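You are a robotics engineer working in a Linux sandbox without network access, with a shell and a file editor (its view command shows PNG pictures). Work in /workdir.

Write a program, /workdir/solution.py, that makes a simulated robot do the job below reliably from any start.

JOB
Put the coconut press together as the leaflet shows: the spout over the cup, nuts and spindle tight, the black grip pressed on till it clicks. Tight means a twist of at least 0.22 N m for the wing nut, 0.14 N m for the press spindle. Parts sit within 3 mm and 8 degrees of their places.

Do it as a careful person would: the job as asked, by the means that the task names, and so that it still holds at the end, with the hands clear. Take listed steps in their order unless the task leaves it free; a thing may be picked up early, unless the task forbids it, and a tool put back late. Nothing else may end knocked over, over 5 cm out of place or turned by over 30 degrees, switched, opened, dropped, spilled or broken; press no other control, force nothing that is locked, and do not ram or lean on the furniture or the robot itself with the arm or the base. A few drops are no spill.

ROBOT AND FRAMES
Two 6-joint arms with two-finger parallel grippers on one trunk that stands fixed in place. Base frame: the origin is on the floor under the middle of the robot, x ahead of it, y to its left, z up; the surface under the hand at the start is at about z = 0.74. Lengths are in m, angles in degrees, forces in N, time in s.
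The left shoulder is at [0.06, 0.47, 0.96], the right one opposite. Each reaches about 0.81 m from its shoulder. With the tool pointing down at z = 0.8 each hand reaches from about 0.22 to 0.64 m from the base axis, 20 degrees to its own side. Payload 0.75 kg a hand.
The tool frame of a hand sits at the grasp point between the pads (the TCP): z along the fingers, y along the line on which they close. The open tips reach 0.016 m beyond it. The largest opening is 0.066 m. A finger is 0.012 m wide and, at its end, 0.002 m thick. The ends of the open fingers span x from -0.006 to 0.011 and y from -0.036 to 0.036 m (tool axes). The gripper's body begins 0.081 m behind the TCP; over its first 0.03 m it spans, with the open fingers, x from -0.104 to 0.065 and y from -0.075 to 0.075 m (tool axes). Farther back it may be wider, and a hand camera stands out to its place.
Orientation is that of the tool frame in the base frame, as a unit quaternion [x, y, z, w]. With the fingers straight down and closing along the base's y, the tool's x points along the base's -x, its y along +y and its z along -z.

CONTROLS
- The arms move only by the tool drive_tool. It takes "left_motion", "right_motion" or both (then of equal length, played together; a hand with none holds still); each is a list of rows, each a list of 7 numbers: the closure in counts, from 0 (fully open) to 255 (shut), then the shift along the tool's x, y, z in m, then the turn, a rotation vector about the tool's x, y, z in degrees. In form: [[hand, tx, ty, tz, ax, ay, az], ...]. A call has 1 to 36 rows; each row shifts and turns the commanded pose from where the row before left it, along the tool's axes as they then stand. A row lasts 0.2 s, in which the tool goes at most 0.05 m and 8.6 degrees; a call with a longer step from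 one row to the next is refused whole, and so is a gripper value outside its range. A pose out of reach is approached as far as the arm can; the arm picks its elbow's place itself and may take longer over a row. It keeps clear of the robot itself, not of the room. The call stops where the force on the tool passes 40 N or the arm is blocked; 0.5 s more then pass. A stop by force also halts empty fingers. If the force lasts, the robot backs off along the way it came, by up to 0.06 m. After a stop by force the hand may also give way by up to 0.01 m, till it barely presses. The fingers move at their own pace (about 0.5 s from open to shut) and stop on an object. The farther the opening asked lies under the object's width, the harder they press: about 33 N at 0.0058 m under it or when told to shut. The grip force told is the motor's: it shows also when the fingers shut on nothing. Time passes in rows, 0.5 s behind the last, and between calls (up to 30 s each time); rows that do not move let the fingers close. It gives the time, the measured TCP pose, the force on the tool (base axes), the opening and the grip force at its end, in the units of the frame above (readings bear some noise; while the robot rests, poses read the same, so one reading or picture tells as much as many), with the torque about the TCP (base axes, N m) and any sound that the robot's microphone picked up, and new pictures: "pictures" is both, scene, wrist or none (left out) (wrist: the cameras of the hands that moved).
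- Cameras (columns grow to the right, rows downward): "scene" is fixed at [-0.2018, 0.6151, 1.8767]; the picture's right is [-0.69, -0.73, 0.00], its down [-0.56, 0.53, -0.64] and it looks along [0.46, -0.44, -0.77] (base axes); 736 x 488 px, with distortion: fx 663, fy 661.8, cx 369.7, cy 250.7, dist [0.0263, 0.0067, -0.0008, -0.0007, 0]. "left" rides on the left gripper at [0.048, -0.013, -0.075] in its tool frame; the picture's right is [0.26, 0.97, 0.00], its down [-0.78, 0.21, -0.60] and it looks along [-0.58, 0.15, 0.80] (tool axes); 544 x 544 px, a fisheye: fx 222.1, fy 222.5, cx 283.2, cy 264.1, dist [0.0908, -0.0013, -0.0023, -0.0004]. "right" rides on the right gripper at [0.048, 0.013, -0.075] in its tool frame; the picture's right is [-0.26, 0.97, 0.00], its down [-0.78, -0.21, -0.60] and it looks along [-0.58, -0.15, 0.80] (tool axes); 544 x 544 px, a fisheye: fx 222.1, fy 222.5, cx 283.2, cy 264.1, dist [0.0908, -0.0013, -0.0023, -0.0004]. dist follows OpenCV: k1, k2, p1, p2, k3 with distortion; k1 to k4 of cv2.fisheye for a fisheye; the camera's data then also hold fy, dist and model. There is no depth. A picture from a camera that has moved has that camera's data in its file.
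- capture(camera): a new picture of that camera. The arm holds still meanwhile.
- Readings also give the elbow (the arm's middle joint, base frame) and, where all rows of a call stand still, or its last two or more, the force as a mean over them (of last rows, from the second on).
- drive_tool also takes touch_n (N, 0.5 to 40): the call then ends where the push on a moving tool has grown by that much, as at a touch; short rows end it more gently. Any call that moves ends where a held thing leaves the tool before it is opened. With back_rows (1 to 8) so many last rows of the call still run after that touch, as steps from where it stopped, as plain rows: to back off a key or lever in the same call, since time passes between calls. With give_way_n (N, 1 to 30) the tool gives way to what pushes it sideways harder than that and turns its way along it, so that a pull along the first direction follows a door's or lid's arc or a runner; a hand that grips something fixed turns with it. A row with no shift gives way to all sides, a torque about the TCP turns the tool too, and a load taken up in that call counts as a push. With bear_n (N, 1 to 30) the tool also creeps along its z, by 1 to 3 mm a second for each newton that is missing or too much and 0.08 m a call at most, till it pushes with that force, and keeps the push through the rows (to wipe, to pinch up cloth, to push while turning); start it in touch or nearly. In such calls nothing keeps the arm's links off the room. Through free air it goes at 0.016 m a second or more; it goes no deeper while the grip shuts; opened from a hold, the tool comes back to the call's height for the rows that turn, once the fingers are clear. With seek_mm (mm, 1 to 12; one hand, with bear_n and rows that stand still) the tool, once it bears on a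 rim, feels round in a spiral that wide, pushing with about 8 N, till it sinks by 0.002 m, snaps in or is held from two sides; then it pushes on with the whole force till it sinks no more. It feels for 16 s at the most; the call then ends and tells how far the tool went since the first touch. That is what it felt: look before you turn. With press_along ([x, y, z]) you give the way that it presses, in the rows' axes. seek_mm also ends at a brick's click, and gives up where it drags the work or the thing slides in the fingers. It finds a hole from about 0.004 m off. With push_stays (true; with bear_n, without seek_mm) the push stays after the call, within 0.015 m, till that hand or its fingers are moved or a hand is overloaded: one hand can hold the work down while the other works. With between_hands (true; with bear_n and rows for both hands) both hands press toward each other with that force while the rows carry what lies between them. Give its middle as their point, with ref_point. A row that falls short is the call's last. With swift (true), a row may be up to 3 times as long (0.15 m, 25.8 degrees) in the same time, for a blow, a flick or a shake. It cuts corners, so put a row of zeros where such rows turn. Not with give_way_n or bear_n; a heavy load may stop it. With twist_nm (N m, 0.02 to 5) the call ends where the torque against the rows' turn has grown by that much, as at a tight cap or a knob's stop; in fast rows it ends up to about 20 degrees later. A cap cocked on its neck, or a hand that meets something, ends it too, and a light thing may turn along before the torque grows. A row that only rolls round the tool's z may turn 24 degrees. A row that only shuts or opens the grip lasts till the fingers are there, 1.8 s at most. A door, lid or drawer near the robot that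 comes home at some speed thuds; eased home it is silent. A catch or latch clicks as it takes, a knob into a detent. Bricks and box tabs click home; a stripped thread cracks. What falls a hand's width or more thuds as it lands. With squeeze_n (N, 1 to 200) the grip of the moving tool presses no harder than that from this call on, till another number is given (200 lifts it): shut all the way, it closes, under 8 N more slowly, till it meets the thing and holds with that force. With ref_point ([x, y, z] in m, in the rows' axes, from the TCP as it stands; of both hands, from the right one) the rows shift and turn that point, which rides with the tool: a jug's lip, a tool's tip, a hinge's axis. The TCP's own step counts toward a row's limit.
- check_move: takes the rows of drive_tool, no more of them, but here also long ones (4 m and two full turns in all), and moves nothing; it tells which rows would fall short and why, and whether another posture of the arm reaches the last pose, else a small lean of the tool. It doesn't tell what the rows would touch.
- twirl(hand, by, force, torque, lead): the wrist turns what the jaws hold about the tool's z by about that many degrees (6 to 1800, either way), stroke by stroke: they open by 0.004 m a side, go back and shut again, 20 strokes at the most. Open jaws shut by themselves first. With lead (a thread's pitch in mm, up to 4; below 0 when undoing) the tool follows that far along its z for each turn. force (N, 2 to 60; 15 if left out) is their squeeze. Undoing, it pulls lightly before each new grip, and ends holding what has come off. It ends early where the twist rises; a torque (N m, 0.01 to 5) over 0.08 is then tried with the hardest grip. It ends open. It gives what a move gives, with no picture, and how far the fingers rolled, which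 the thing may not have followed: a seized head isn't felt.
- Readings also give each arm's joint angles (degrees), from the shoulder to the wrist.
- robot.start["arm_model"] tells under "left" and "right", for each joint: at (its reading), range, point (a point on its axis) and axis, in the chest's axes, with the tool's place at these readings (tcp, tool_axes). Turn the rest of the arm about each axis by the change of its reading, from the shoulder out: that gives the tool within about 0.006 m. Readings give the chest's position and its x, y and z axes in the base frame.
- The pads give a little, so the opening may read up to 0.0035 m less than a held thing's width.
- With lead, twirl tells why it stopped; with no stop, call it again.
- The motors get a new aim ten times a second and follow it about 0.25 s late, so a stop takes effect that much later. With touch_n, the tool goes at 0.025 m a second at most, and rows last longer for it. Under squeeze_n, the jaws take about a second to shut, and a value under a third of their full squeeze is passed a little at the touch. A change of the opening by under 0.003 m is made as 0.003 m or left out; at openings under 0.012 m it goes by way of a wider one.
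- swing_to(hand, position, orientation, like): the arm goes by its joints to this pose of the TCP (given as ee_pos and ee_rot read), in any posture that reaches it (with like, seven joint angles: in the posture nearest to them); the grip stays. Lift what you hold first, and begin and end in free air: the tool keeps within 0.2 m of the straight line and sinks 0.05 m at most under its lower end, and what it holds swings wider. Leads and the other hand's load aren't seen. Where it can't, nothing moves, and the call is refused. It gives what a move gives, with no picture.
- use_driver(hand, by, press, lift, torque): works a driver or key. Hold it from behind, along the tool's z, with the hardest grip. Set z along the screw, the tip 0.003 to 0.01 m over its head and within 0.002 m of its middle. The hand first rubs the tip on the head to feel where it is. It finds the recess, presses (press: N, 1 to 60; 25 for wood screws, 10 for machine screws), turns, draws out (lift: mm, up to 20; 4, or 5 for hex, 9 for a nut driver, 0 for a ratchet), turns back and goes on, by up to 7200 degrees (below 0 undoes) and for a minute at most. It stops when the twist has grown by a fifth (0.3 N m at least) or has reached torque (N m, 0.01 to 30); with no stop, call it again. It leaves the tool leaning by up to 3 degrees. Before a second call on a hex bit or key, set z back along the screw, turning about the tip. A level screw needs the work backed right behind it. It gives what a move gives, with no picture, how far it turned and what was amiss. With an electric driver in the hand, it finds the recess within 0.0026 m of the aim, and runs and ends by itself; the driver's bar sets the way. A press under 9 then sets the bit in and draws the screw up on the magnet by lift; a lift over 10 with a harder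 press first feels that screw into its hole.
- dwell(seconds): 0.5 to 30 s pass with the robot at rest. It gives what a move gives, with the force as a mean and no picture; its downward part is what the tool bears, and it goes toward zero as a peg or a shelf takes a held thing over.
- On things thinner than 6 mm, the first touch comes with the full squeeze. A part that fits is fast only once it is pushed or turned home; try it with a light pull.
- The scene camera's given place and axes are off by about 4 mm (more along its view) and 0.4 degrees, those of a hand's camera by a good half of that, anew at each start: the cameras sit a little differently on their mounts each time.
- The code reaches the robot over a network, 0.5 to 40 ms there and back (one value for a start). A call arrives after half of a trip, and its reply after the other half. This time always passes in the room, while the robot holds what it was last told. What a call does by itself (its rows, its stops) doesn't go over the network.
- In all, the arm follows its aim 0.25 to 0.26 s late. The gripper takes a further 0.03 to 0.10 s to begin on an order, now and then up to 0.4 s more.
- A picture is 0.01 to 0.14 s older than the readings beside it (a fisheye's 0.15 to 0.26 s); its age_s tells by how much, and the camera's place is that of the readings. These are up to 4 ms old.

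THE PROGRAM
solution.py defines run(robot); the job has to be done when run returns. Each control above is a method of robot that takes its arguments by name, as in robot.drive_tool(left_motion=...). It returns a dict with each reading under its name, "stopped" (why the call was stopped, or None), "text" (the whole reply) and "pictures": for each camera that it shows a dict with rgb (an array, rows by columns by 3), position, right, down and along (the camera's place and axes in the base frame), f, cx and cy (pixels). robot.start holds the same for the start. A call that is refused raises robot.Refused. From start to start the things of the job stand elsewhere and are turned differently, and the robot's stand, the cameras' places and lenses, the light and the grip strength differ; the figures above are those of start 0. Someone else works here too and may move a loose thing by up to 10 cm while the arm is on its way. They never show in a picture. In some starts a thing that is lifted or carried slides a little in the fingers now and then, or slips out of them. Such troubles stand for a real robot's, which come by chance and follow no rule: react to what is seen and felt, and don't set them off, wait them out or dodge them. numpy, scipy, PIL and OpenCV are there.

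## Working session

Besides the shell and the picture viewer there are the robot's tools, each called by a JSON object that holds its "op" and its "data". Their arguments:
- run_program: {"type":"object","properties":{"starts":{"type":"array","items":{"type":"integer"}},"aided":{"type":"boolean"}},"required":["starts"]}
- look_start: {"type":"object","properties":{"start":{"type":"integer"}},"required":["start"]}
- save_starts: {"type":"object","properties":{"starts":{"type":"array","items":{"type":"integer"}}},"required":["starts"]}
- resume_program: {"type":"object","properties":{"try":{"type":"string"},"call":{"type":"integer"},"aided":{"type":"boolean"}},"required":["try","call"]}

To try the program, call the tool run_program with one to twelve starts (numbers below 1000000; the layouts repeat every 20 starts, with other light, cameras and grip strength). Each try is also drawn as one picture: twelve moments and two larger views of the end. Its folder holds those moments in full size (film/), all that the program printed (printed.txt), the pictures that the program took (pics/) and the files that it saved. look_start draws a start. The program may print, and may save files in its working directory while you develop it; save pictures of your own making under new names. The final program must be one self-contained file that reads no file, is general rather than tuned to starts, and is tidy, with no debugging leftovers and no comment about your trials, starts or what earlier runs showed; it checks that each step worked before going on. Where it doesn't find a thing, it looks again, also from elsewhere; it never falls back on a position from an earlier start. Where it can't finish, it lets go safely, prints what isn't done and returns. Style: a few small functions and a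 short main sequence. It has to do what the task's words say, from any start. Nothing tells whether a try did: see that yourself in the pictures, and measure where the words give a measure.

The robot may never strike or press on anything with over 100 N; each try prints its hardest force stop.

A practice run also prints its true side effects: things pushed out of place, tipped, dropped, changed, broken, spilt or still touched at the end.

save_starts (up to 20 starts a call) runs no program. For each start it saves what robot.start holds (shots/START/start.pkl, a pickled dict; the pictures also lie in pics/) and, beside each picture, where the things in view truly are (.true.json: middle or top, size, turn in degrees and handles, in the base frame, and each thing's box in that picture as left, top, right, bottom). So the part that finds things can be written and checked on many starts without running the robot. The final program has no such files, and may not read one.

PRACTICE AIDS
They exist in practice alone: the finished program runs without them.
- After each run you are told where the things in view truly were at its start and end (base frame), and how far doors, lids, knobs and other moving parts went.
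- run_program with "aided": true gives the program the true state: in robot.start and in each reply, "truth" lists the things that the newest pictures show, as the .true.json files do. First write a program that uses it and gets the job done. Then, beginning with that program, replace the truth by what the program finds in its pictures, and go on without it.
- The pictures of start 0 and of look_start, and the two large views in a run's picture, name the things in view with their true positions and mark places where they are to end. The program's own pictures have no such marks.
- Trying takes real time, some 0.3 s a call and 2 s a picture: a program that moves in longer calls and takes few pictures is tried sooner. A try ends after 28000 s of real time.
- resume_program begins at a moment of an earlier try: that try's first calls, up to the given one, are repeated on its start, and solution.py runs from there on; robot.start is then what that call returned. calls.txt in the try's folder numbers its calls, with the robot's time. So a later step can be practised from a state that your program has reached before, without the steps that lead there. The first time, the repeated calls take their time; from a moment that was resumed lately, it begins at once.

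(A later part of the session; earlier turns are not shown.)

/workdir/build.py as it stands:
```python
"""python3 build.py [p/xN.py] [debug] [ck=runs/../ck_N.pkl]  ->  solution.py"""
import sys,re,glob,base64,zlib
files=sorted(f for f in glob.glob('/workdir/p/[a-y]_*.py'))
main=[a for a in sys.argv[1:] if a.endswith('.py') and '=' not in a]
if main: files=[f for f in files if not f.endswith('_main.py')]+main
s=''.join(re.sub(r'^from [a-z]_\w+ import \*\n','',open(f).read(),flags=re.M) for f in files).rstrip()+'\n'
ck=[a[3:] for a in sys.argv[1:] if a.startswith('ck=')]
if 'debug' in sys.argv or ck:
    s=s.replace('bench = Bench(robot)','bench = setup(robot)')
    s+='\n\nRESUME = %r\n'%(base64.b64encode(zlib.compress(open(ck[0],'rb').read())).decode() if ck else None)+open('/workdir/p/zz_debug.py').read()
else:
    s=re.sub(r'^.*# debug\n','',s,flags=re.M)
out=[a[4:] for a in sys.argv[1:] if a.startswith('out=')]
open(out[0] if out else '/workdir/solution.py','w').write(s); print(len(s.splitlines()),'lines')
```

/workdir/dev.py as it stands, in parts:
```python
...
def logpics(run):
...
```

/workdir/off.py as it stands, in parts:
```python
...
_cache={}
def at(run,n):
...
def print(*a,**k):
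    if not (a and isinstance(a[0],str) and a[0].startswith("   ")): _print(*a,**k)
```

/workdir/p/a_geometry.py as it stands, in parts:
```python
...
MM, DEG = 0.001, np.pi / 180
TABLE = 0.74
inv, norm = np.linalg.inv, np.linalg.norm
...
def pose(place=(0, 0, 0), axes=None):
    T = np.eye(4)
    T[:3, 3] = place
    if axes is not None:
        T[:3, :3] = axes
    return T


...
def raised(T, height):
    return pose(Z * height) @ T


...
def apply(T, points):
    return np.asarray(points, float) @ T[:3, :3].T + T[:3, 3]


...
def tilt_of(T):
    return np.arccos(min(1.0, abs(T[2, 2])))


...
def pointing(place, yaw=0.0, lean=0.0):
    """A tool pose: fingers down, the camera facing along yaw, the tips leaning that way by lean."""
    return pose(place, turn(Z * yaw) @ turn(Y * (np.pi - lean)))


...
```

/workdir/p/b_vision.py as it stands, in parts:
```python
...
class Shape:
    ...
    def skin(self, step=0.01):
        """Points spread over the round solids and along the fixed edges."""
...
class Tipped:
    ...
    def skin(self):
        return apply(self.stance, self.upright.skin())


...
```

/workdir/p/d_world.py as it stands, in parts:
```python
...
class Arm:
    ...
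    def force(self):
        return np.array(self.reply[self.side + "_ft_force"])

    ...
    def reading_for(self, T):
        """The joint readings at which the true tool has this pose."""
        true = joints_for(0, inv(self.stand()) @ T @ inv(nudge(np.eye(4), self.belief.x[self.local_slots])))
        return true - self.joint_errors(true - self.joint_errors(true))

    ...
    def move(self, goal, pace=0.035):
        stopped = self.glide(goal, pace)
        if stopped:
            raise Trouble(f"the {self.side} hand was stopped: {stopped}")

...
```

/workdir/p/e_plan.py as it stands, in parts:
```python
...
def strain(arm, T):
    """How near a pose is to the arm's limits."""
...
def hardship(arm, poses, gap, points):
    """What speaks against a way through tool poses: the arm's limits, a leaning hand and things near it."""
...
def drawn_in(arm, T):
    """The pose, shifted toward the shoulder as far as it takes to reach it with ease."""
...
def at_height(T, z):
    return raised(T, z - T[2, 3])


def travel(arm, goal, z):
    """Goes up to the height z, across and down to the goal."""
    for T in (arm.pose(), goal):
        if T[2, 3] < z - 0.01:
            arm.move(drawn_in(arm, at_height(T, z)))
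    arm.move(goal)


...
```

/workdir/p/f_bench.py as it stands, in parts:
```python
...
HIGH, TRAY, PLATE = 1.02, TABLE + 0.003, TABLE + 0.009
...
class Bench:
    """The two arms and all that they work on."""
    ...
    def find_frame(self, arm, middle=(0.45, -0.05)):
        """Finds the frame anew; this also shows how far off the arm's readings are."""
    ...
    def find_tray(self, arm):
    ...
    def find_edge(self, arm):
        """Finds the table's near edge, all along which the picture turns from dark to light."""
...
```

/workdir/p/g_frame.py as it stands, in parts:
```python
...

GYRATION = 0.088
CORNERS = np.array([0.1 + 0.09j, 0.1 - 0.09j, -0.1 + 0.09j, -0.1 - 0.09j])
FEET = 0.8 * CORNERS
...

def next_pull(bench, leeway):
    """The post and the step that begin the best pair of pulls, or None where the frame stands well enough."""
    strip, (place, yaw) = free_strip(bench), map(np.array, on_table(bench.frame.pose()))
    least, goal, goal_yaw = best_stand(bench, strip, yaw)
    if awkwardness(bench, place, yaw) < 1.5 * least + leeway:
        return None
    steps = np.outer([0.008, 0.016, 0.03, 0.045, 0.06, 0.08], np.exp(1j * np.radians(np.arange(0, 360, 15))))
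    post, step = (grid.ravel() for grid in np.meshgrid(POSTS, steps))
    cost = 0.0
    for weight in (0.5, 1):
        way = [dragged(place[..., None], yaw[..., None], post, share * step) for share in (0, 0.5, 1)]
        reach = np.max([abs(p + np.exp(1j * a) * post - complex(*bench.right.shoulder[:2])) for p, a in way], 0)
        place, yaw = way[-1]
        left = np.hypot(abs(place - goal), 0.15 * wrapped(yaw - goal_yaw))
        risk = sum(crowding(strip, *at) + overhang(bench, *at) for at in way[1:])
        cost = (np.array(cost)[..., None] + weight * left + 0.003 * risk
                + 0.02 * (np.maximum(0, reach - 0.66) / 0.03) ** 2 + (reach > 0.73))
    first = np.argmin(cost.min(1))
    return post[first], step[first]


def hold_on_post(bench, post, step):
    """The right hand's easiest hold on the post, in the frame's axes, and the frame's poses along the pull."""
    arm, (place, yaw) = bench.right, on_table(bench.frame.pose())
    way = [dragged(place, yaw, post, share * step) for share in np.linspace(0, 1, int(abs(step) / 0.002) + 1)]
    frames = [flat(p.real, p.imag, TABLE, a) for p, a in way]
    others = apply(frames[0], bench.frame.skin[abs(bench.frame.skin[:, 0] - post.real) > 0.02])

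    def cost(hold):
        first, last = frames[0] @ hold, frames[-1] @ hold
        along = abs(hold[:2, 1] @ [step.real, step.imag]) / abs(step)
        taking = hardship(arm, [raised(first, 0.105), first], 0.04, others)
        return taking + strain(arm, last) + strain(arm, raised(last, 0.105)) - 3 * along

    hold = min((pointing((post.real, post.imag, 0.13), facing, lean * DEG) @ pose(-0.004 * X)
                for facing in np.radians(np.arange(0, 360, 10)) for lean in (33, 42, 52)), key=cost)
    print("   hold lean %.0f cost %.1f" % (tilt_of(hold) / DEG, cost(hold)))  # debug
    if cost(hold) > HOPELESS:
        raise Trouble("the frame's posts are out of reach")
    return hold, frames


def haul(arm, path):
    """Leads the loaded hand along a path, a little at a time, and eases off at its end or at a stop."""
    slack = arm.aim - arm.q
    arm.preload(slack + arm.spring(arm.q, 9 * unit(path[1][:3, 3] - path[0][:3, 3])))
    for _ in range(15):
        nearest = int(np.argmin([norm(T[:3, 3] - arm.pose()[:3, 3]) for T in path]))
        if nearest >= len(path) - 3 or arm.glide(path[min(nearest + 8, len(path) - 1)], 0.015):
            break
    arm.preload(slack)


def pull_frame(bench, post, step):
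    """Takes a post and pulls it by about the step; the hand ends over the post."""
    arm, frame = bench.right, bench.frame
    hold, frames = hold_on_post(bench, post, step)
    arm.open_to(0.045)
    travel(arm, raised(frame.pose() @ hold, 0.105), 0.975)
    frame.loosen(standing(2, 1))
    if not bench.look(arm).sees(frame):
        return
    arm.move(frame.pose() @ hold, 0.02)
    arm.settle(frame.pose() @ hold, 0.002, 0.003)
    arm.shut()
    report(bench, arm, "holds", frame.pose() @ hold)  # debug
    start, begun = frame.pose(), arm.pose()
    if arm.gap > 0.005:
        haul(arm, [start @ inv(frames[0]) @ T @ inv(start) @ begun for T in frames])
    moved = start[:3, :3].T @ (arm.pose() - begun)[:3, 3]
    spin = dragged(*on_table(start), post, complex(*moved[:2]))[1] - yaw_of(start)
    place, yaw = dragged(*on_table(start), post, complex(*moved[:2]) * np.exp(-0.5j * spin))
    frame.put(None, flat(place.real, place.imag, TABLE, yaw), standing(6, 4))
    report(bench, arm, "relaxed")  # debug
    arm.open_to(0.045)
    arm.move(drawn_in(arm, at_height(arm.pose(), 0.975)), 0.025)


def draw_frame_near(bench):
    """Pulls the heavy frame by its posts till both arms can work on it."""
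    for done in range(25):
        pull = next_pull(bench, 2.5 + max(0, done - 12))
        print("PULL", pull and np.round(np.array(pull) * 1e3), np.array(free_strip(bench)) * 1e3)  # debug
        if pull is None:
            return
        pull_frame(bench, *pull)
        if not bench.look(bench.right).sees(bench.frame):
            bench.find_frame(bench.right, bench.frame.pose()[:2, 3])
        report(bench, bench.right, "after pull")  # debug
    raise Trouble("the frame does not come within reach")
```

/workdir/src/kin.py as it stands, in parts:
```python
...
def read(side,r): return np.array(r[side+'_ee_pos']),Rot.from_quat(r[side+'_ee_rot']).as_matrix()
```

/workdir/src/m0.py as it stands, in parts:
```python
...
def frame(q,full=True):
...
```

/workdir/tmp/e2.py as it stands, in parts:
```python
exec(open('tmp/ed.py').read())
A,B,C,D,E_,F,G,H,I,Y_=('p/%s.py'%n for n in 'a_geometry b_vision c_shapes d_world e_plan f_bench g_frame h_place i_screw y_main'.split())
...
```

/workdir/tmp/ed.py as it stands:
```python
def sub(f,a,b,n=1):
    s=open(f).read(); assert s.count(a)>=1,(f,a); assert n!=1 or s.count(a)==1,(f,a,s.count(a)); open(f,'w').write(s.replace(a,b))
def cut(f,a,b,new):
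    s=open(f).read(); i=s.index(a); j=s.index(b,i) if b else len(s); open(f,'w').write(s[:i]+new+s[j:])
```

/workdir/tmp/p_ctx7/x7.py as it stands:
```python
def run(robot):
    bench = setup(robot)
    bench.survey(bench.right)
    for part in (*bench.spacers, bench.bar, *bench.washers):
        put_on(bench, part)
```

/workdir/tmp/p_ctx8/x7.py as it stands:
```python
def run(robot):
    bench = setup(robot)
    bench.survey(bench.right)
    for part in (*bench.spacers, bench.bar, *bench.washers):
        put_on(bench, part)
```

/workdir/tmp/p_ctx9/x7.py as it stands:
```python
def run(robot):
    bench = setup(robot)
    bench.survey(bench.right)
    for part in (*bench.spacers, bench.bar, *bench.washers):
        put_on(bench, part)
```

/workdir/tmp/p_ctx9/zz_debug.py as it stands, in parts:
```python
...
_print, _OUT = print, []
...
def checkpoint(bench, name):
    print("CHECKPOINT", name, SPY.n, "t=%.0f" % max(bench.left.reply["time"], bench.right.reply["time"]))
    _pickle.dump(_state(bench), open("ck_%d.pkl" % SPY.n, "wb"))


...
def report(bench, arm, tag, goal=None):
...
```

```bash
cd /workdir && cp -r p tmp/p_ctx10 && cat > tmp/e3.py <<'E'
exec(open('tmp/ed.py').read())
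G='p/g_frame.py'
sub(G,'''GYRATION = 0.088
''','''GYRATION, OVER_POSTS = 0.088, TABLE + 0.235
''')
sub(G,'''    others = apply(frames[0], bench.frame.skin[abs(bench.frame.skin[:, 0] - post.real) > 0.02])
''','''    skin = bench.frame.skin
    others = apply(frames[0], skin[(abs(skin[:, 0] - post.real) > 0.02) | (skin[:, 2] > 0.15)])
''')
sub(G,'''        taking = hardship(arm, [raised(first, 0.105), first], 0.04, others)
        return taking + strain(arm, last) + strain(arm, raised(last, 0.105)) - 3 * along

    hold = min((pointing((post.real, post.imag, 0.13), facing, lean * DEG) @ pose(-0.004 * X)
                for facing in np.radians(np.arange(0, 360, 10)) for lean in (33, 42, 52)), key=cost)
''','''        taking = hardship(arm, [at_height(first, OVER_POSTS), first], 0.045, others)
        leaving = strain(arm, last) + strain(arm, at_height(last, OVER_POSTS))
        return taking + leaving - 3 * along + 400 * hold[2, 3] - 40

    stances = (0.095, 45), (0.095, 52), (0.11, 40), (0.13, 33), (0.13, 42), (0.13, 52)
    hold = min((pointing((post.real, post.imag, height), facing, lean * DEG) @ pose(-0.004 * X)
                for facing in np.radians(np.arange(0, 360, 10)) for height, lean in stances), key=cost)
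''')
sub(G,'''print("   hold lean %.0f cost %.1f" % (tilt_of(hold) / DEG, cost(hold)))''','''print("   hold lean %.0f h %.0f cost %.1f" % (tilt_of(hold) / DEG, hold[2, 3] * 1e3, cost(hold)))''')
sub(G,'''travel(arm, raised(frame.pose() @ hold, 0.105), 0.975)''','''travel(arm, at_height(frame.pose() @ hold, OVER_POSTS), OVER_POSTS)''')
sub(G,'''at_height(arm.pose(), 0.975)''','''at_height(arm.pose(), OVER_POSTS)''')
sub(G,'''        if nearest >= len(path) - 3 or''','''        print("      at %d/%d" % (nearest, len(path)), arm.force(), (arm.aim - arm.q) / DEG, "gap %.1f" % (arm.gap * 1e3))  # debug
        if nearest >= len(path) - 3 or''')
E
python3 tmp/e3.py && cat > tmp/q.py <<'E'
from off import *
import glob
for run in ('041_start84','041_start80','040_start79','041_start82'):
    s,L,P=logpics(run); ns=sorted(P)
    ck=int(sorted(glob.glob(f'runs/{run}/ck_*.pkl'),key=lambda f:int(f.split('_')[-1][:-4]))[0].split('_')[-1][:-4])
    _cache[run]=(s,L,P)
    for n in [n for n in ns if 12<n<ck][::3]:
        b,look=at(run,n)
        pull=next_pull(b,2.5)
        if pull is None: continue
        _OUT.clear(); globals()['print']=_dbg
        hold,fr=hold_on_post(b,*pull)
        _print(run,n,np.round(np.array(pull)*1e3),_OUT[-1], b.right.reading_for(fr[0]@hold)/DEG)
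    _cache.clear()
E
(ulimit -v 3300000; timeout 400 python3 -c "exec(open('tmp/q.py').read())")
```

```text
Traceback (most recent call last):
  File "<string>", line 1, in <module>
    exec(open('tmp/q.py').read())
    ~~~~^^^^^^^^^^^^^^^^^^^^^^^^^
  File "<string>", line 6, in <module>
NameError: name '_cache' is not defined
```

```bash
cd /workdir && sed -i 's/^from off import \*/exec(open("off.py").read())/' tmp/q.py && (ulimit -v 3300000; timeout 400 python3 -c "exec(open('tmp/q.py').read())")
```

```text
041_start84 13 [75.+30.j 80. +0.j]    hold lean 45 h 98 cost 7.0 [  34.95   43.29   78.5    53.41   54.31 -102.84]
041_start84 40 [-75.+30.j  80. +0.j]    hold lean 45 h 98 cost 7.0 [ 32.04  41.53  81.82  56.77  41.76 -94.86]
041_start84 58 [-75.+30.j  58.-16.j]    hold lean 45 h 98 cost 7.0 [ 35.64  34.11  96.33  67.19  25.94 -94.53]
041_start84 83 [-75.+30.j  39.-23.j]    hold lean 45 h 98 cost 7.0 [ 49.89  30.43 103.54 -80.26  12.93  92.33]
041_start84 101 [-75.+30.j  39.-23.j]    hold lean 45 h 98 cost 7.0 [ 50.42  30.2  103.96 -80.78  13.33  93.29]
041_start84 126 [-75.+30.j  15. -4.j]    hold lean 45 h 98 cost 7.0 [ 41.34  29.92 104.51  77.68  19.04 -99.75]
041_start80 13 [75.+30.j 42.-42.j]    hold lean 45 h 98 cost 7.3 [ 60.45  23.8  116.57 -95.35  18.38 116.61]
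041_start80 38 [75.+30.j 69.-40.j]    hold lean 45 h 98 cost 7.1 [  63.     21.88  120.1  -108.93   13.91  124.18]
041_start80 54 [75.+30.j 52.-30.j]    hold lean 45 h 98 cost 6.9 [  67.19   21.74  120.18 -105.33   15.4   122.63]
041_start80 78 [ 75.+30.j -15. -4.j]    hold lean 45 h 98 cost 7.0 [  62.3    23.24  117.19  100.86   14.27 -118.94]
041_start80 95 [ 75.+30.j -14. -8.j]    hold lean 45 h 98 cost 6.9 [  59.02   22.78  118.17   93.02   19.93 -117.97]
040_start79 13 [ 75.+30.j -40.-69.j]    hold lean 45 h 98 cost 7.8 [ 26.09  53.87  57.7   50.24  50.46 -80.58]
040_start79 42 [75.+30.j 21.-77.j]    hold lean 45 h 98 cost 7.3 [ 22.37  52.91  59.38  50.84  65.44 -96.58]
040_start79 63 [75.+30.j 21.-77.j]    hold lean 45 h 98 cost 7.0 [  20.37   40.11   84.72   53.66   63.34 -112.74]
040_start79 96 [75.+30.j 21.-77.j]    hold lean 45 h 98 cost 7.1 [  45.57   13.09  136.81  134.58   18.62 -147.71]
040_start79 116 [-75.+30.j -32.+32.j]    hold lean 45 h 98 cost 7.0 [  45.17   26.65  110.97   91.18   16.35 -105.99]
041_start82 13 [ 75.+30.j -57.+57.j]    hold lean 45 h 98 cost 6.8 [ 39.4   43.7   77.89 -28.08  14.17  36.04]
041_start82 44 [ 75.+30.j -40.+69.j]    hold lean 45 h 98 cost 6.9 [ 52.92  46.11  72.93 -13.88  14.9   19.05]
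041_start82 63 [-75.+30.j -21.-77.j]    hold lean 45 h 98 cost 7.0 [ 70.61  22.82 118.87 -95.12  20.41 120.39]
041_start82 92 [-75.+30.j  -0.-80.j]    hold lean 45 h 98 cost 7.1 [  37.46   22.76  118.4    73.58   39.21 -121.11]
041_start82 111 [75.+30.j 30.+52.j]    hold lean 45 h 98 cost 7.0 [  50.03   33.29   97.99   67.94   32.68 -100.26]
```

```bash
cd /workdir && cp tmp/p_ctx10/g_frame.py p/g_frame.py && cat > tmp/e3.py <<'E'
exec(open('tmp/ed.py').read())
G='p/g_frame.py'
sub(G,'''def next_pull(bench, leeway):''','''def next_pull(bench, leeway, stalled):''')
sub(G,'''    first = np.argmin(cost.min(1))
''','''    alike = sum((post == its_post) & (abs(np.angle(step / its_step)) < 40 * DEG) for its_post, its_step in stalled)
    first = np.argmin(cost.min(1) + 0.012 * alike)
''')
sub(G,'''    for done in range(25):
        pull = next_pull(bench, 2.5 + max(0, done - 12))
''','''    stalled = []
    for done in range(25):
        before, pull = bench.frame.pose(), next_pull(bench, 2.5 + max(0, done - 12), stalled)
''')
sub(G,'''        pull_frame(bench, *pull)
''','''        post, step = pull
        pull_frame(bench, post, step)
''')
sub(G,'''        report(bench, bench.right, "after pull")  # debug
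''','''        if norm(apply(bench.frame.pose() - before, (post.real, post.imag, 0))) < abs(step) / 3:
            stalled.append(pull)
        report(bench, bench.right, "after pull")  # debug
''')
sub(G,'''    """Pulls the heavy frame by its posts till both arms can work on it."""''','''    """Pulls the heavy frame by its posts till both arms can work on it; pulls like those that stalled are shunned."""''')
E
python3 tmp/e3.py && cat > p/x19.py <<'E'
from i_screw import *


def run(robot):
    bench = Bench(robot)
    for arm in (bench.left, bench.right):
        arm.move(drawn_in(arm, at_height(arm.pose(), HIGH + 0.01)))
    bench.find_tray(bench.left)
    bench.find_frame(bench.right)
    bench.find_tray(bench.right)
    bench.find_edge(bench.right)
    draw_frame_near(bench)
    checkpoint(bench, "drawn")
E
python3 build.py p/x19.py debug
```

```text
1946 lines
```

{"op": "run_program", "data": {"starts": [84,80,64], "aided": true}}

```text
start 84: the program ran to its end; ended at 167 s after 105 calls; force stops 0; side effects: none; picture: runs/042_start84/film.png
truly, at the start (base frame, m): press frame middle [0.506, -0.003, 0.842], turned -165.0 degrees; milk cup middle [0.335, 0.28, 0.764], turned -94.0 degrees; milk strainer middle [0.353, 0.394, 0.755], turned -94.0 degrees; drip pan middle [0.52, 0.384, 0.757], turned -94.0 degrees; press basket middle [0.539, 0.258, 0.778], turned -94.0 degrees; plunger middle [0.437, 0.27, 0.762], turned -94.0 degrees; post spacer middle [0.507, -0.187, 0.763], turned -89.0 degrees; post spacer middle [0.508, -0.242, 0.763], turned -89.0 degrees; cross bar middle [0.584, -0.27, 0.75], turned -89.0 degrees; thick washer middle [0.437, -0.188, 0.757], turned -89.0 degrees; thick washer middle [0.438,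 -0.243, 0.757], turned -89.0 degrees; wing nut middle [0.362, -0.195, 0.754], turned -89.0 degrees; wing nut middle [0.364, -0.267, 0.754], turned -89.0 degrees; press spindle middle [0.51, -0.332, 0.776], turned -89.0 degrees; star grip middle [0.415, -0.344, 0.757], turned -89.0 degrees; fittings tray middle [0.474, -0.273, 0.755], turned -89.0 degrees
truly, at the end (base frame, m): press frame middle [0.333, -0.02, 0.842], turned 174.0 degrees; milk cup middle [0.335, 0.28, 0.764], turned -94.0 degrees; milk strainer middle [0.353, 0.394, 0.755], turned -94.0 degrees; drip pan middle [0.52, 0.384, 0.757], turned -94.0 degrees; press basket middle [0.539, 0.258, 0.778], turned -94.0 degrees; plunger middle [0.437, 0.27, 0.762], turned -94.0 degrees; post spacer middle [0.507, -0.187, 0.763], turned -89.0 degrees; post spacer middle [0.508, -0.242, 0.763], turned -89.0 degrees; cross bar middle [0.584, -0.27, 0.75], turned -89.0 degrees; thick washer middle [0.437, -0.188, 0.757], turned -89.0 degrees; thick washer middle [0.438, -0.243, 0.757], turned -89.0 degrees; wing nut middle [0.362, -0.195, 0.754], turned -89.0 degrees; wing nut middle [0.364, -0.267, 0.754], turned -89.0 degrees; press spindle middle [0.51, -0.332, 0.776], turned -89.0 degrees; star grip middle [0.415, -0.344, 0.757], turned -89.0 degrees; basket tray middle [0.444, 0.337, 0.748], turned -94.0 degrees
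calls 105 cpu 7

start 80: the program ran to its end; ended at 74 s after 43 calls; force stops 0; side effects: none; picture: runs/042_start80/film.png
truly, at the start (base frame, m): press frame middle [0.437, -0.037, 0.842], turned -169.0 degrees; milk cup middle [0.344, 0.246, 0.764], turned -87.0 degrees; milk strainer middle [0.349, 0.362, 0.755], turned -87.0 degrees; drip pan middle [0.516, 0.371, 0.757], turned -87.0 degrees; press basket middle [0.549, 0.249, 0.778], turned -87.0 degrees; plunger middle [0.447, 0.248, 0.762], turned -87.0 degrees; post spacer middle [0.486, -0.232, 0.763], turned -87.0 degrees; post spacer middle [0.488, -0.287, 0.763], turned -87.0 degrees; cross bar middle [0.565, -0.313, 0.75], turned -87.0 degrees; thick washer middle [0.416, -0.235, 0.757], turned -87.0 degrees; thick washer middle [0.418, -0.29, 0.757], turned -87.0 degrees; wing nut middle [0.341, -0.243, 0.754], turned -87.0 degrees; wing nut middle [0.344, -0.315, 0.754], turned -87.0 degrees; press spindle middle [0.492, -0.377, 0.776], turned -87.0 degrees; star grip middle [0.398, -0.391, 0.757], turned -87.0 degrees; fittings tray middle [0.455, -0.318, 0.755], turned -87.0 degrees
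truly, at the end (base frame, m): press frame middle [0.361, -0.03, 0.842], turned 157.0 degrees; milk cup middle [0.344, 0.246, 0.764], turned -87.0 degrees; milk strainer middle [0.349, 0.362, 0.755], turned -87.0 degrees; drip pan middle [0.516, 0.371, 0.757], turned -87.0 degrees; press basket middle [0.549, 0.249, 0.778], turned -87.0 degrees; plunger middle [0.447, 0.248, 0.762], turned -87.0 degrees; post spacer middle [0.486, -0.232, 0.763], turned -87.0 degrees; post spacer middle [0.488, -0.287, 0.763], turned -87.0 degrees; cross bar middle [0.565, -0.313, 0.75], turned -87.0 degrees; thick washer middle [0.416, -0.235, 0.757], turned -87.0 degrees; thick washer middle [0.418, -0.29, 0.757], turned -87.0 degrees; wing nut middle [0.341, -0.243, 0.754], turned -87.0 degrees; wing nut middle [0.344, -0.315, 0.754], turned -87.0 degrees; press spindle middle [0.492, -0.377, 0.776], turned -87.0 degrees; star grip middle [0.398, -0.391, 0.757], turned -87.0 degrees; basket tray middle [0.446, 0.316, 0.748], turned -87.0 degrees
calls 43 cpu 3

start 64: the program ran to its end; ended at 250 s after 154 calls; force stops 0; side effects: none; picture: runs/042_start64/film.png
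truly, at the start (base frame, m): press frame middle [0.506, -0.003, 0.842], turned -165.0 degrees; milk cup middle [0.335, 0.28, 0.764], turned -94.0 degrees; milk strainer middle [0.353, 0.394, 0.755], turned -94.0 degrees; drip pan middle [0.52, 0.384, 0.757], turned -94.0 degrees; press basket middle [0.539, 0.258, 0.778], turned -94.0 degrees; plunger middle [0.437, 0.27, 0.762], turned -94.0 degrees; post spacer middle [0.507, -0.187, 0.763], turned -89.0 degrees; post spacer middle [0.508, -0.242, 0.763], turned -89.0 degrees; cross bar middle [0.584, -0.27, 0.75], turned -89.0 degrees; thick washer middle [0.437, -0.188, 0.757], turned -89.0 degrees; thick washer middle [0.438, -0.243, 0.757], turned -89.0 degrees; wing nut middle [0.362, -0.195, 0.754], turned -89.0 degrees; wing nut middle [0.364, -0.267, 0.754], turned -89.0 degrees; press spindle middle [0.51, -0.332, 0.776], turned -89.0 degrees; star grip middle [0.415, -0.344, 0.757], turned -89.0 degrees; fittings tray middle [0.474, -0.273, 0.755], turned -89.0 degrees
truly, at the end (base frame, m): press frame middle [0.344, -0.039, 0.842], turned 176.0 degrees; milk cup middle [0.335, 0.28, 0.764], turned -94.0 degrees; milk strainer middle [0.353, 0.394, 0.755], turned -94.0 degrees; drip pan middle [0.52, 0.384, 0.757], turned -94.0 degrees; press basket middle [0.539, 0.258, 0.778], turned -94.0 degrees; plunger middle [0.437, 0.27, 0.762], turned -94.0 degrees; post spacer middle [0.505, -0.19, 0.763], turned -88.0 degrees; post spacer middle [0.507, -0.245, 0.763], turned -88.0 degrees; cross bar middle [0.583, -0.273, 0.75], turned -88.0 degrees; thick washer middle [0.435, -0.192, 0.757], turned -88.0 degrees; thick washer middle [0.437, -0.247, 0.757], turned -88.0 degrees; wing nut middle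 [0.361, -0.199, 0.754], turned -88.0 degrees; wing nut middle [0.363, -0.271, 0.754], turned -88.0 degrees; press spindle middle [0.509, -0.335, 0.776], turned -88.0 degrees; star grip middle [0.415, -0.348, 0.757], turned -88.0 degrees; basket tray middle [0.444, 0.337, 0.748], turned -94.0 degrees
calls 154 cpu 7
```

```bash
cd /workdir && ls runs | tail -15 && python3 build.py && wc -l solution.py && python3 tmp/lint.py solution.py; grep -n -i "debug\|truth" solution.py | head
```

```text
040_start72
040_start74
040_start75
040_start76
040_start77
040_start79
041_start80
041_start81
041_start82
041_start83
041_start84
041_start85
042_start64
042_start80
042_start84
1817 lines
1817 solution.py
unused var likely_places layer
unused var likely_places layer
unused name BLUE
over120 0 over130 0 max 120
['            print(f"Starting over: {trouble}")', '            print(f"The {arm.side} hand is not parked: {trouble}")', '        print("The press is put together.")', '        print(f"Stopped: {trouble}. Not finished: {\'; \'.join(name for _, name in steps)}.")']
```

```bash
cd /workdir && grep -n "PULL\|after pull" runs/042_start64/debug.txt | head -60
```

```text
3:PULL [75.+30.j 80. +0.j] [-135.98  207.61  640.83]
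9:#26 after pull: frame [431.05 -30.46] 178.5 | tcp [352.96 -57.58 966.77] gap 45.8 F [ 0.4  0.3 -1.9] T [ 0.07 -0.05 -0.04] aim-q [ 0.17 -1.09 -0.23  0.35  0.24 -0.21]
10:PULL [-75.+30.j  77.-21.j] [-135.98  207.61  640.83]
17:#39 after pull: frame [421.78 -32.35] 176.1 | tcp [492.86 -64.01 966.15] gap 45.5 F [ 0.3  0.4 -1.8] T [ 0.03 -0.06 -0.01] aim-q [ 0.1  -0.89 -0.8  -0.24  0.75  0.39]
18:PULL [-75.+30.j  58.-16.j] [-135.98  207.61  640.83]
25:#55 after pull: frame [404.13 -30.22] 174.9 | tcp [478.99 -66.83 965.39] gap 45.8 F [ 1.8  0.7 -0.8] T [ 0.02  0.01 -0.03] aim-q [ 0.33 -1.44  0.37  0.18 -0.28 -0.22]
26:PULL [-75.+30.j  23.-39.j] [-135.98  207.61  640.83]
32:#69 after pull: frame [374.26  -7.01] -175.1 | tcp [452.81 -30.18 962.06] gap 45.8 F [ 1.  1. -2.] T [ 0.04 -0.02  0.  ] aim-q [ 0.05 -1.12 -0.55  0.39  0.52  0.01]
33:PULL [75.+30.j 60. +0.j] [-135.98  207.61  640.83]
39:#85 after pull: frame [311.7  -20.91] 172.1 | tcp [231.43 -38.68 968.82] gap 45.8 F [ 0.1  0.4 -1.5] T [ 0.07 -0.01 -0.04] aim-q [ 0.26 -0.8  -0.25  0.64  0.11 -0.16]
40:PULL [ 75.+30.j -15. +4.j] [-135.98  207.61  640.83]
46:#99 after pull: frame [337.81 -32.17] 179.4 | tcp [266.17 -53.23 967.79] gap 45.1 F [ 0.5 -0.2 -2.1] T [ 0.03 -0.07  0.03] aim-q [ 0.01 -0.71 -0.51  1.43  0.32 -0.8 ]
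47:PULL [-75.+30.j   4. -7.j] [-135.98  207.61  640.83]
53:#114 after pull: frame [337.94 -31.09] -179.5 | tcp [412.5  -57.65 966.61] gap 45.5 F [ 0.7  1.2 -1. ] T [ 0.09 -0.07  0.04] aim-q [-0.06 -0.9  -0.37  0.84  0.17 -0.84]
54:PULL [75.+30.j 14. -8.j] [-135.98  207.61  640.83]
60:#129 after pull: frame [313.19 -31.31] 171.9 | tcp [236.4  -50.33 969.97] gap 45.8 F [-1.1  0.8 -1.1] T [ 0.06 -0.01 -0.01] aim-q [-0.2  -0.52 -0.45  1.58 -0.05 -1.26]
61:PULL [-75.+30.j -15.-26.j] [-135.98  207.61  640.83]
67:#141 after pull: frame [327.4  -21.13] -179.3 | tcp [406.82 -52.42 964.6 ] gap 45.5 F [ 1.2  0.5 -1.7] T [ 0.06 -0.07  0.  ] aim-q [ 0.06 -1.68  0.53  0.35 -0.29  0.18]
68:PULL [-75.+30.j   2. +8.j] [-135.98  207.61  640.83]
74:#153 after pull: frame [330.38 -26.54] 177.6 | tcp [407.48 -58.06 965.21] gap 45.5 F [ 0.6  0.8 -0.5] T [ 0.04 -0.03  0.04] aim-q [ 0.14 -1.29  0.27  0.17 -0.23  0.04]
75:PULL None [-135.98  207.61  640.83]
```

```bash
cd /workdir && grep -n "BLUE\|layer" solution.py; sed -n 1,140p solution.py
```

```text
134:    """One fisheye picture: its lens and its colour layers."""
143:        layers = np.dstack([rgb.mean(2), rgb[..., 0] - rgb[..., 1], rgb[..., 2] - rgb[..., 1]])
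144:        self.layers = cv2.GaussianBlur(layers, (0, 0), 0.6)
171:LIGHT, DARK, RED, UNRED, BLUE, UNBLUE, ANY = range(7)
348:    a, b = view.at(view.layers, uv - 0.6 * normal), view.at(view.layers, uv + 0.6 * normal)
438:    colour = view.at(view.layers, view.pixels(np.array([apply(T @ trial, shape.spout[2:]) for trial in trials])))
452:    image = cv2.GaussianBlur(view.at(view.layers, uv), (0, 0), 0.7)
473:        for layer, spin in zip(score, np.exp(1j * np.array(yaws))):
477:            layer += fftconvolve(field, kernel, "valid").real
609:    shape = Shape(0.0015).circle(0.0146, 0.047, UNBLUE, facing=-1).circle(0.0146, 0.028, UNBLUE, facing=1)
611:    shape.wall(0.0146, 0.028, 0.0146, 0.047, UNBLUE).wall(0.0048, 0.0493, 0.0048, 0.058, ANY)
1127:        tipped = Lie(Tipped(profile, UNBLUE), 45, 12, period=360, leans=ASLANT)
1201:            light = view.at(view.layers, uv)[..., 0]
"""Assembles the coconut press with two arms, guided by the hand cameras.

Every thing is a small edge model that is fitted to the pictures. One Kalman filter holds the things' poses
together with the errors of the arms' readings, so that each picture also calibrates the arm that took it.
The frame is drawn within reach of both arms; then the parts go on in the leaflet's order (see run, at the end).
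Poses are 4 x 4 matrices in the base frame, in metres and radians.
"""
import cv2
import numpy as np
from scipy.linalg import block_diag
from scipy.ndimage import maximum_filter
from scipy.optimize import linear_sum_assignment
from scipy.signal import fftconvolve
from scipy.spatial import ConvexHull
from scipy.spatial.transform import Rotation

X, Y, Z = np.eye(3)
MM, DEG = 0.001, np.pi / 180
TABLE = 0.74
inv, norm = np.linalg.inv, np.linalg.norm


class Trouble(Exception):
    """A step has not worked."""


# ---------------------------------------------------------------- poses

def turn(vector):
    """The matrix of a rotation vector."""
    return cv2.Rodrigues(np.asarray(vector, float))[0]


def pose(place=(0, 0, 0), axes=None):
    T = np.eye(4)
    T[:3, 3] = place
    if axes is not None:
        T[:3, :3] = axes
    return T


def flat(x=0.0, y=0.0, z=0.0, yaw=0.0):
    return pose((x, y, z), turn(Z * yaw))


def turns(step, whole=2 * np.pi):
    """Turns about the upright; a step of 0 stands for a round thing."""
    return [flat(yaw=yaw) for yaw in np.arange(0, max(whole - 1e-6, 1e-6), step or 15 * DEG)]


def raised(T, height):
    return pose(Z * height) @ T


def backed(T, distance):
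    return T @ pose(-Z * distance)


def apply(T, points):
    return np.asarray(points, float) @ T[:3, :3].T + T[:3, 3]


def nudge(T, d):
    """T shifted and turned by the six numbers d, in its own axes."""
    return T @ pose(d[:3], turn(d[3:]))


def between(A, B):
    """The six numbers by which A has to be nudged to give B."""
    D = inv(A) @ B
    return np.r_[D[:3, 3], Rotation.from_matrix(D[:3, :3]).as_rotvec()]


def yaw_of(T):
    return np.arctan2(T[1, 0] - T[0, 1], T[0, 0] + T[1, 1])


def tilt_of(T):
    return np.arccos(min(1.0, abs(T[2, 2])))


def wrapped(angle, period=2 * np.pi):
    return (angle + period / 2) % period - period / 2


def unit(v):
    return v / (norm(v, axis=-1, keepdims=True) + 1e-12)


def spread(mm, deg):
    """Six numbers: a length for the three shifts and an angle for the three turns."""
    return np.r_[np.ones(3) * mm * MM, np.ones(3) * deg * DEG]


def pointing(place, yaw=0.0, lean=0.0):
    """A tool pose: fingers down, the camera facing along yaw, the tips leaning that way by lean."""
    return pose(place, turn(Z * yaw) @ turn(Y * (np.pi - lean)))


# ---------------------------------------------------------------- the arms' links

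UPPER, FORE, HAND, BEND = 0.30594, 0.3, 0.1997, np.arctan2(0.06, 0.3)
LOWEST, HIGHEST = np.radians([[-170, -100, 24, -170, 8, -170], [170, 66, 174, 170, 122, 170]])


def tool_at(shoulder, q):
    """The tool's pose at the six joint angles q."""
    base = turn(Z * q[0])
    forearm = base @ turn(Y * (q[1] + q[2]))
    axes = forearm @ turn(Z * q[3]) @ turn(Y * q[4]) @ turn(Z * q[5])
    elbow = shoulder + base @ turn(Y * (q[1] + BEND))[:, 2] * UPPER
    return pose(elbow + forearm[:, 2] * FORE + axes[:, 2] * HAND, axes)


def point_slope(q, point):
    """How a point that rides with the tool moves with each joint."""
    return np.array([apply(tool_at(0, q + d) - tool_at(0, q), point) for d in 1e-6 * np.eye(6)]).T / 1e-6


def joints_for(shoulder, T):
    """The joint angles for a tool pose; the elbow comes out straight where the pose is too far."""
    wrist = T[:3, 3] - T[:3, 2] * HAND - shoulder
    bend = np.arccos(min(1.0, (wrist @ wrist - UPPER ** 2 - FORE ** 2) / (2 * UPPER * FORE)))
    waist = np.arctan2(wrist[1], wrist[0])
    upper = np.arctan2(norm(wrist[:2]), wrist[2]) - np.arctan2(FORE * np.sin(bend), UPPER + FORE * np.cos(bend))
    M = (turn(Z * waist) @ turn(Y * (upper + bend))).T @ T[:3, :3]
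    return np.array([waist, upper - BEND, bend + BEND, np.arctan2(M[1, 2], M[0, 2]),
                     np.arccos(np.clip(M[2, 2], -1, 1)), np.arctan2(M[2, 1], -M[2, 0])])


# ---------------------------------------------------------------- pictures and edge models

class View:
    """One fisheye picture: its lens and its colour layers."""

    def __init__(self, pic):
        self.pic = pic
        rgb = pic["rgb"].astype(np.float32)
        lum = rgb.mean(2)
        grey = (np.ptp(rgb, axis=2) < 0.3 * lum) & (lum > 70) & (rgb.max(2) < 245)
```

```bash
cd /workdir && cp solution.py tmp/final_v1.py && cp -r p tmp/p_ctx11 && md5sum solution.py
```

```text
6345156522b77c4b14feee5f573c3fba  solution.py
```

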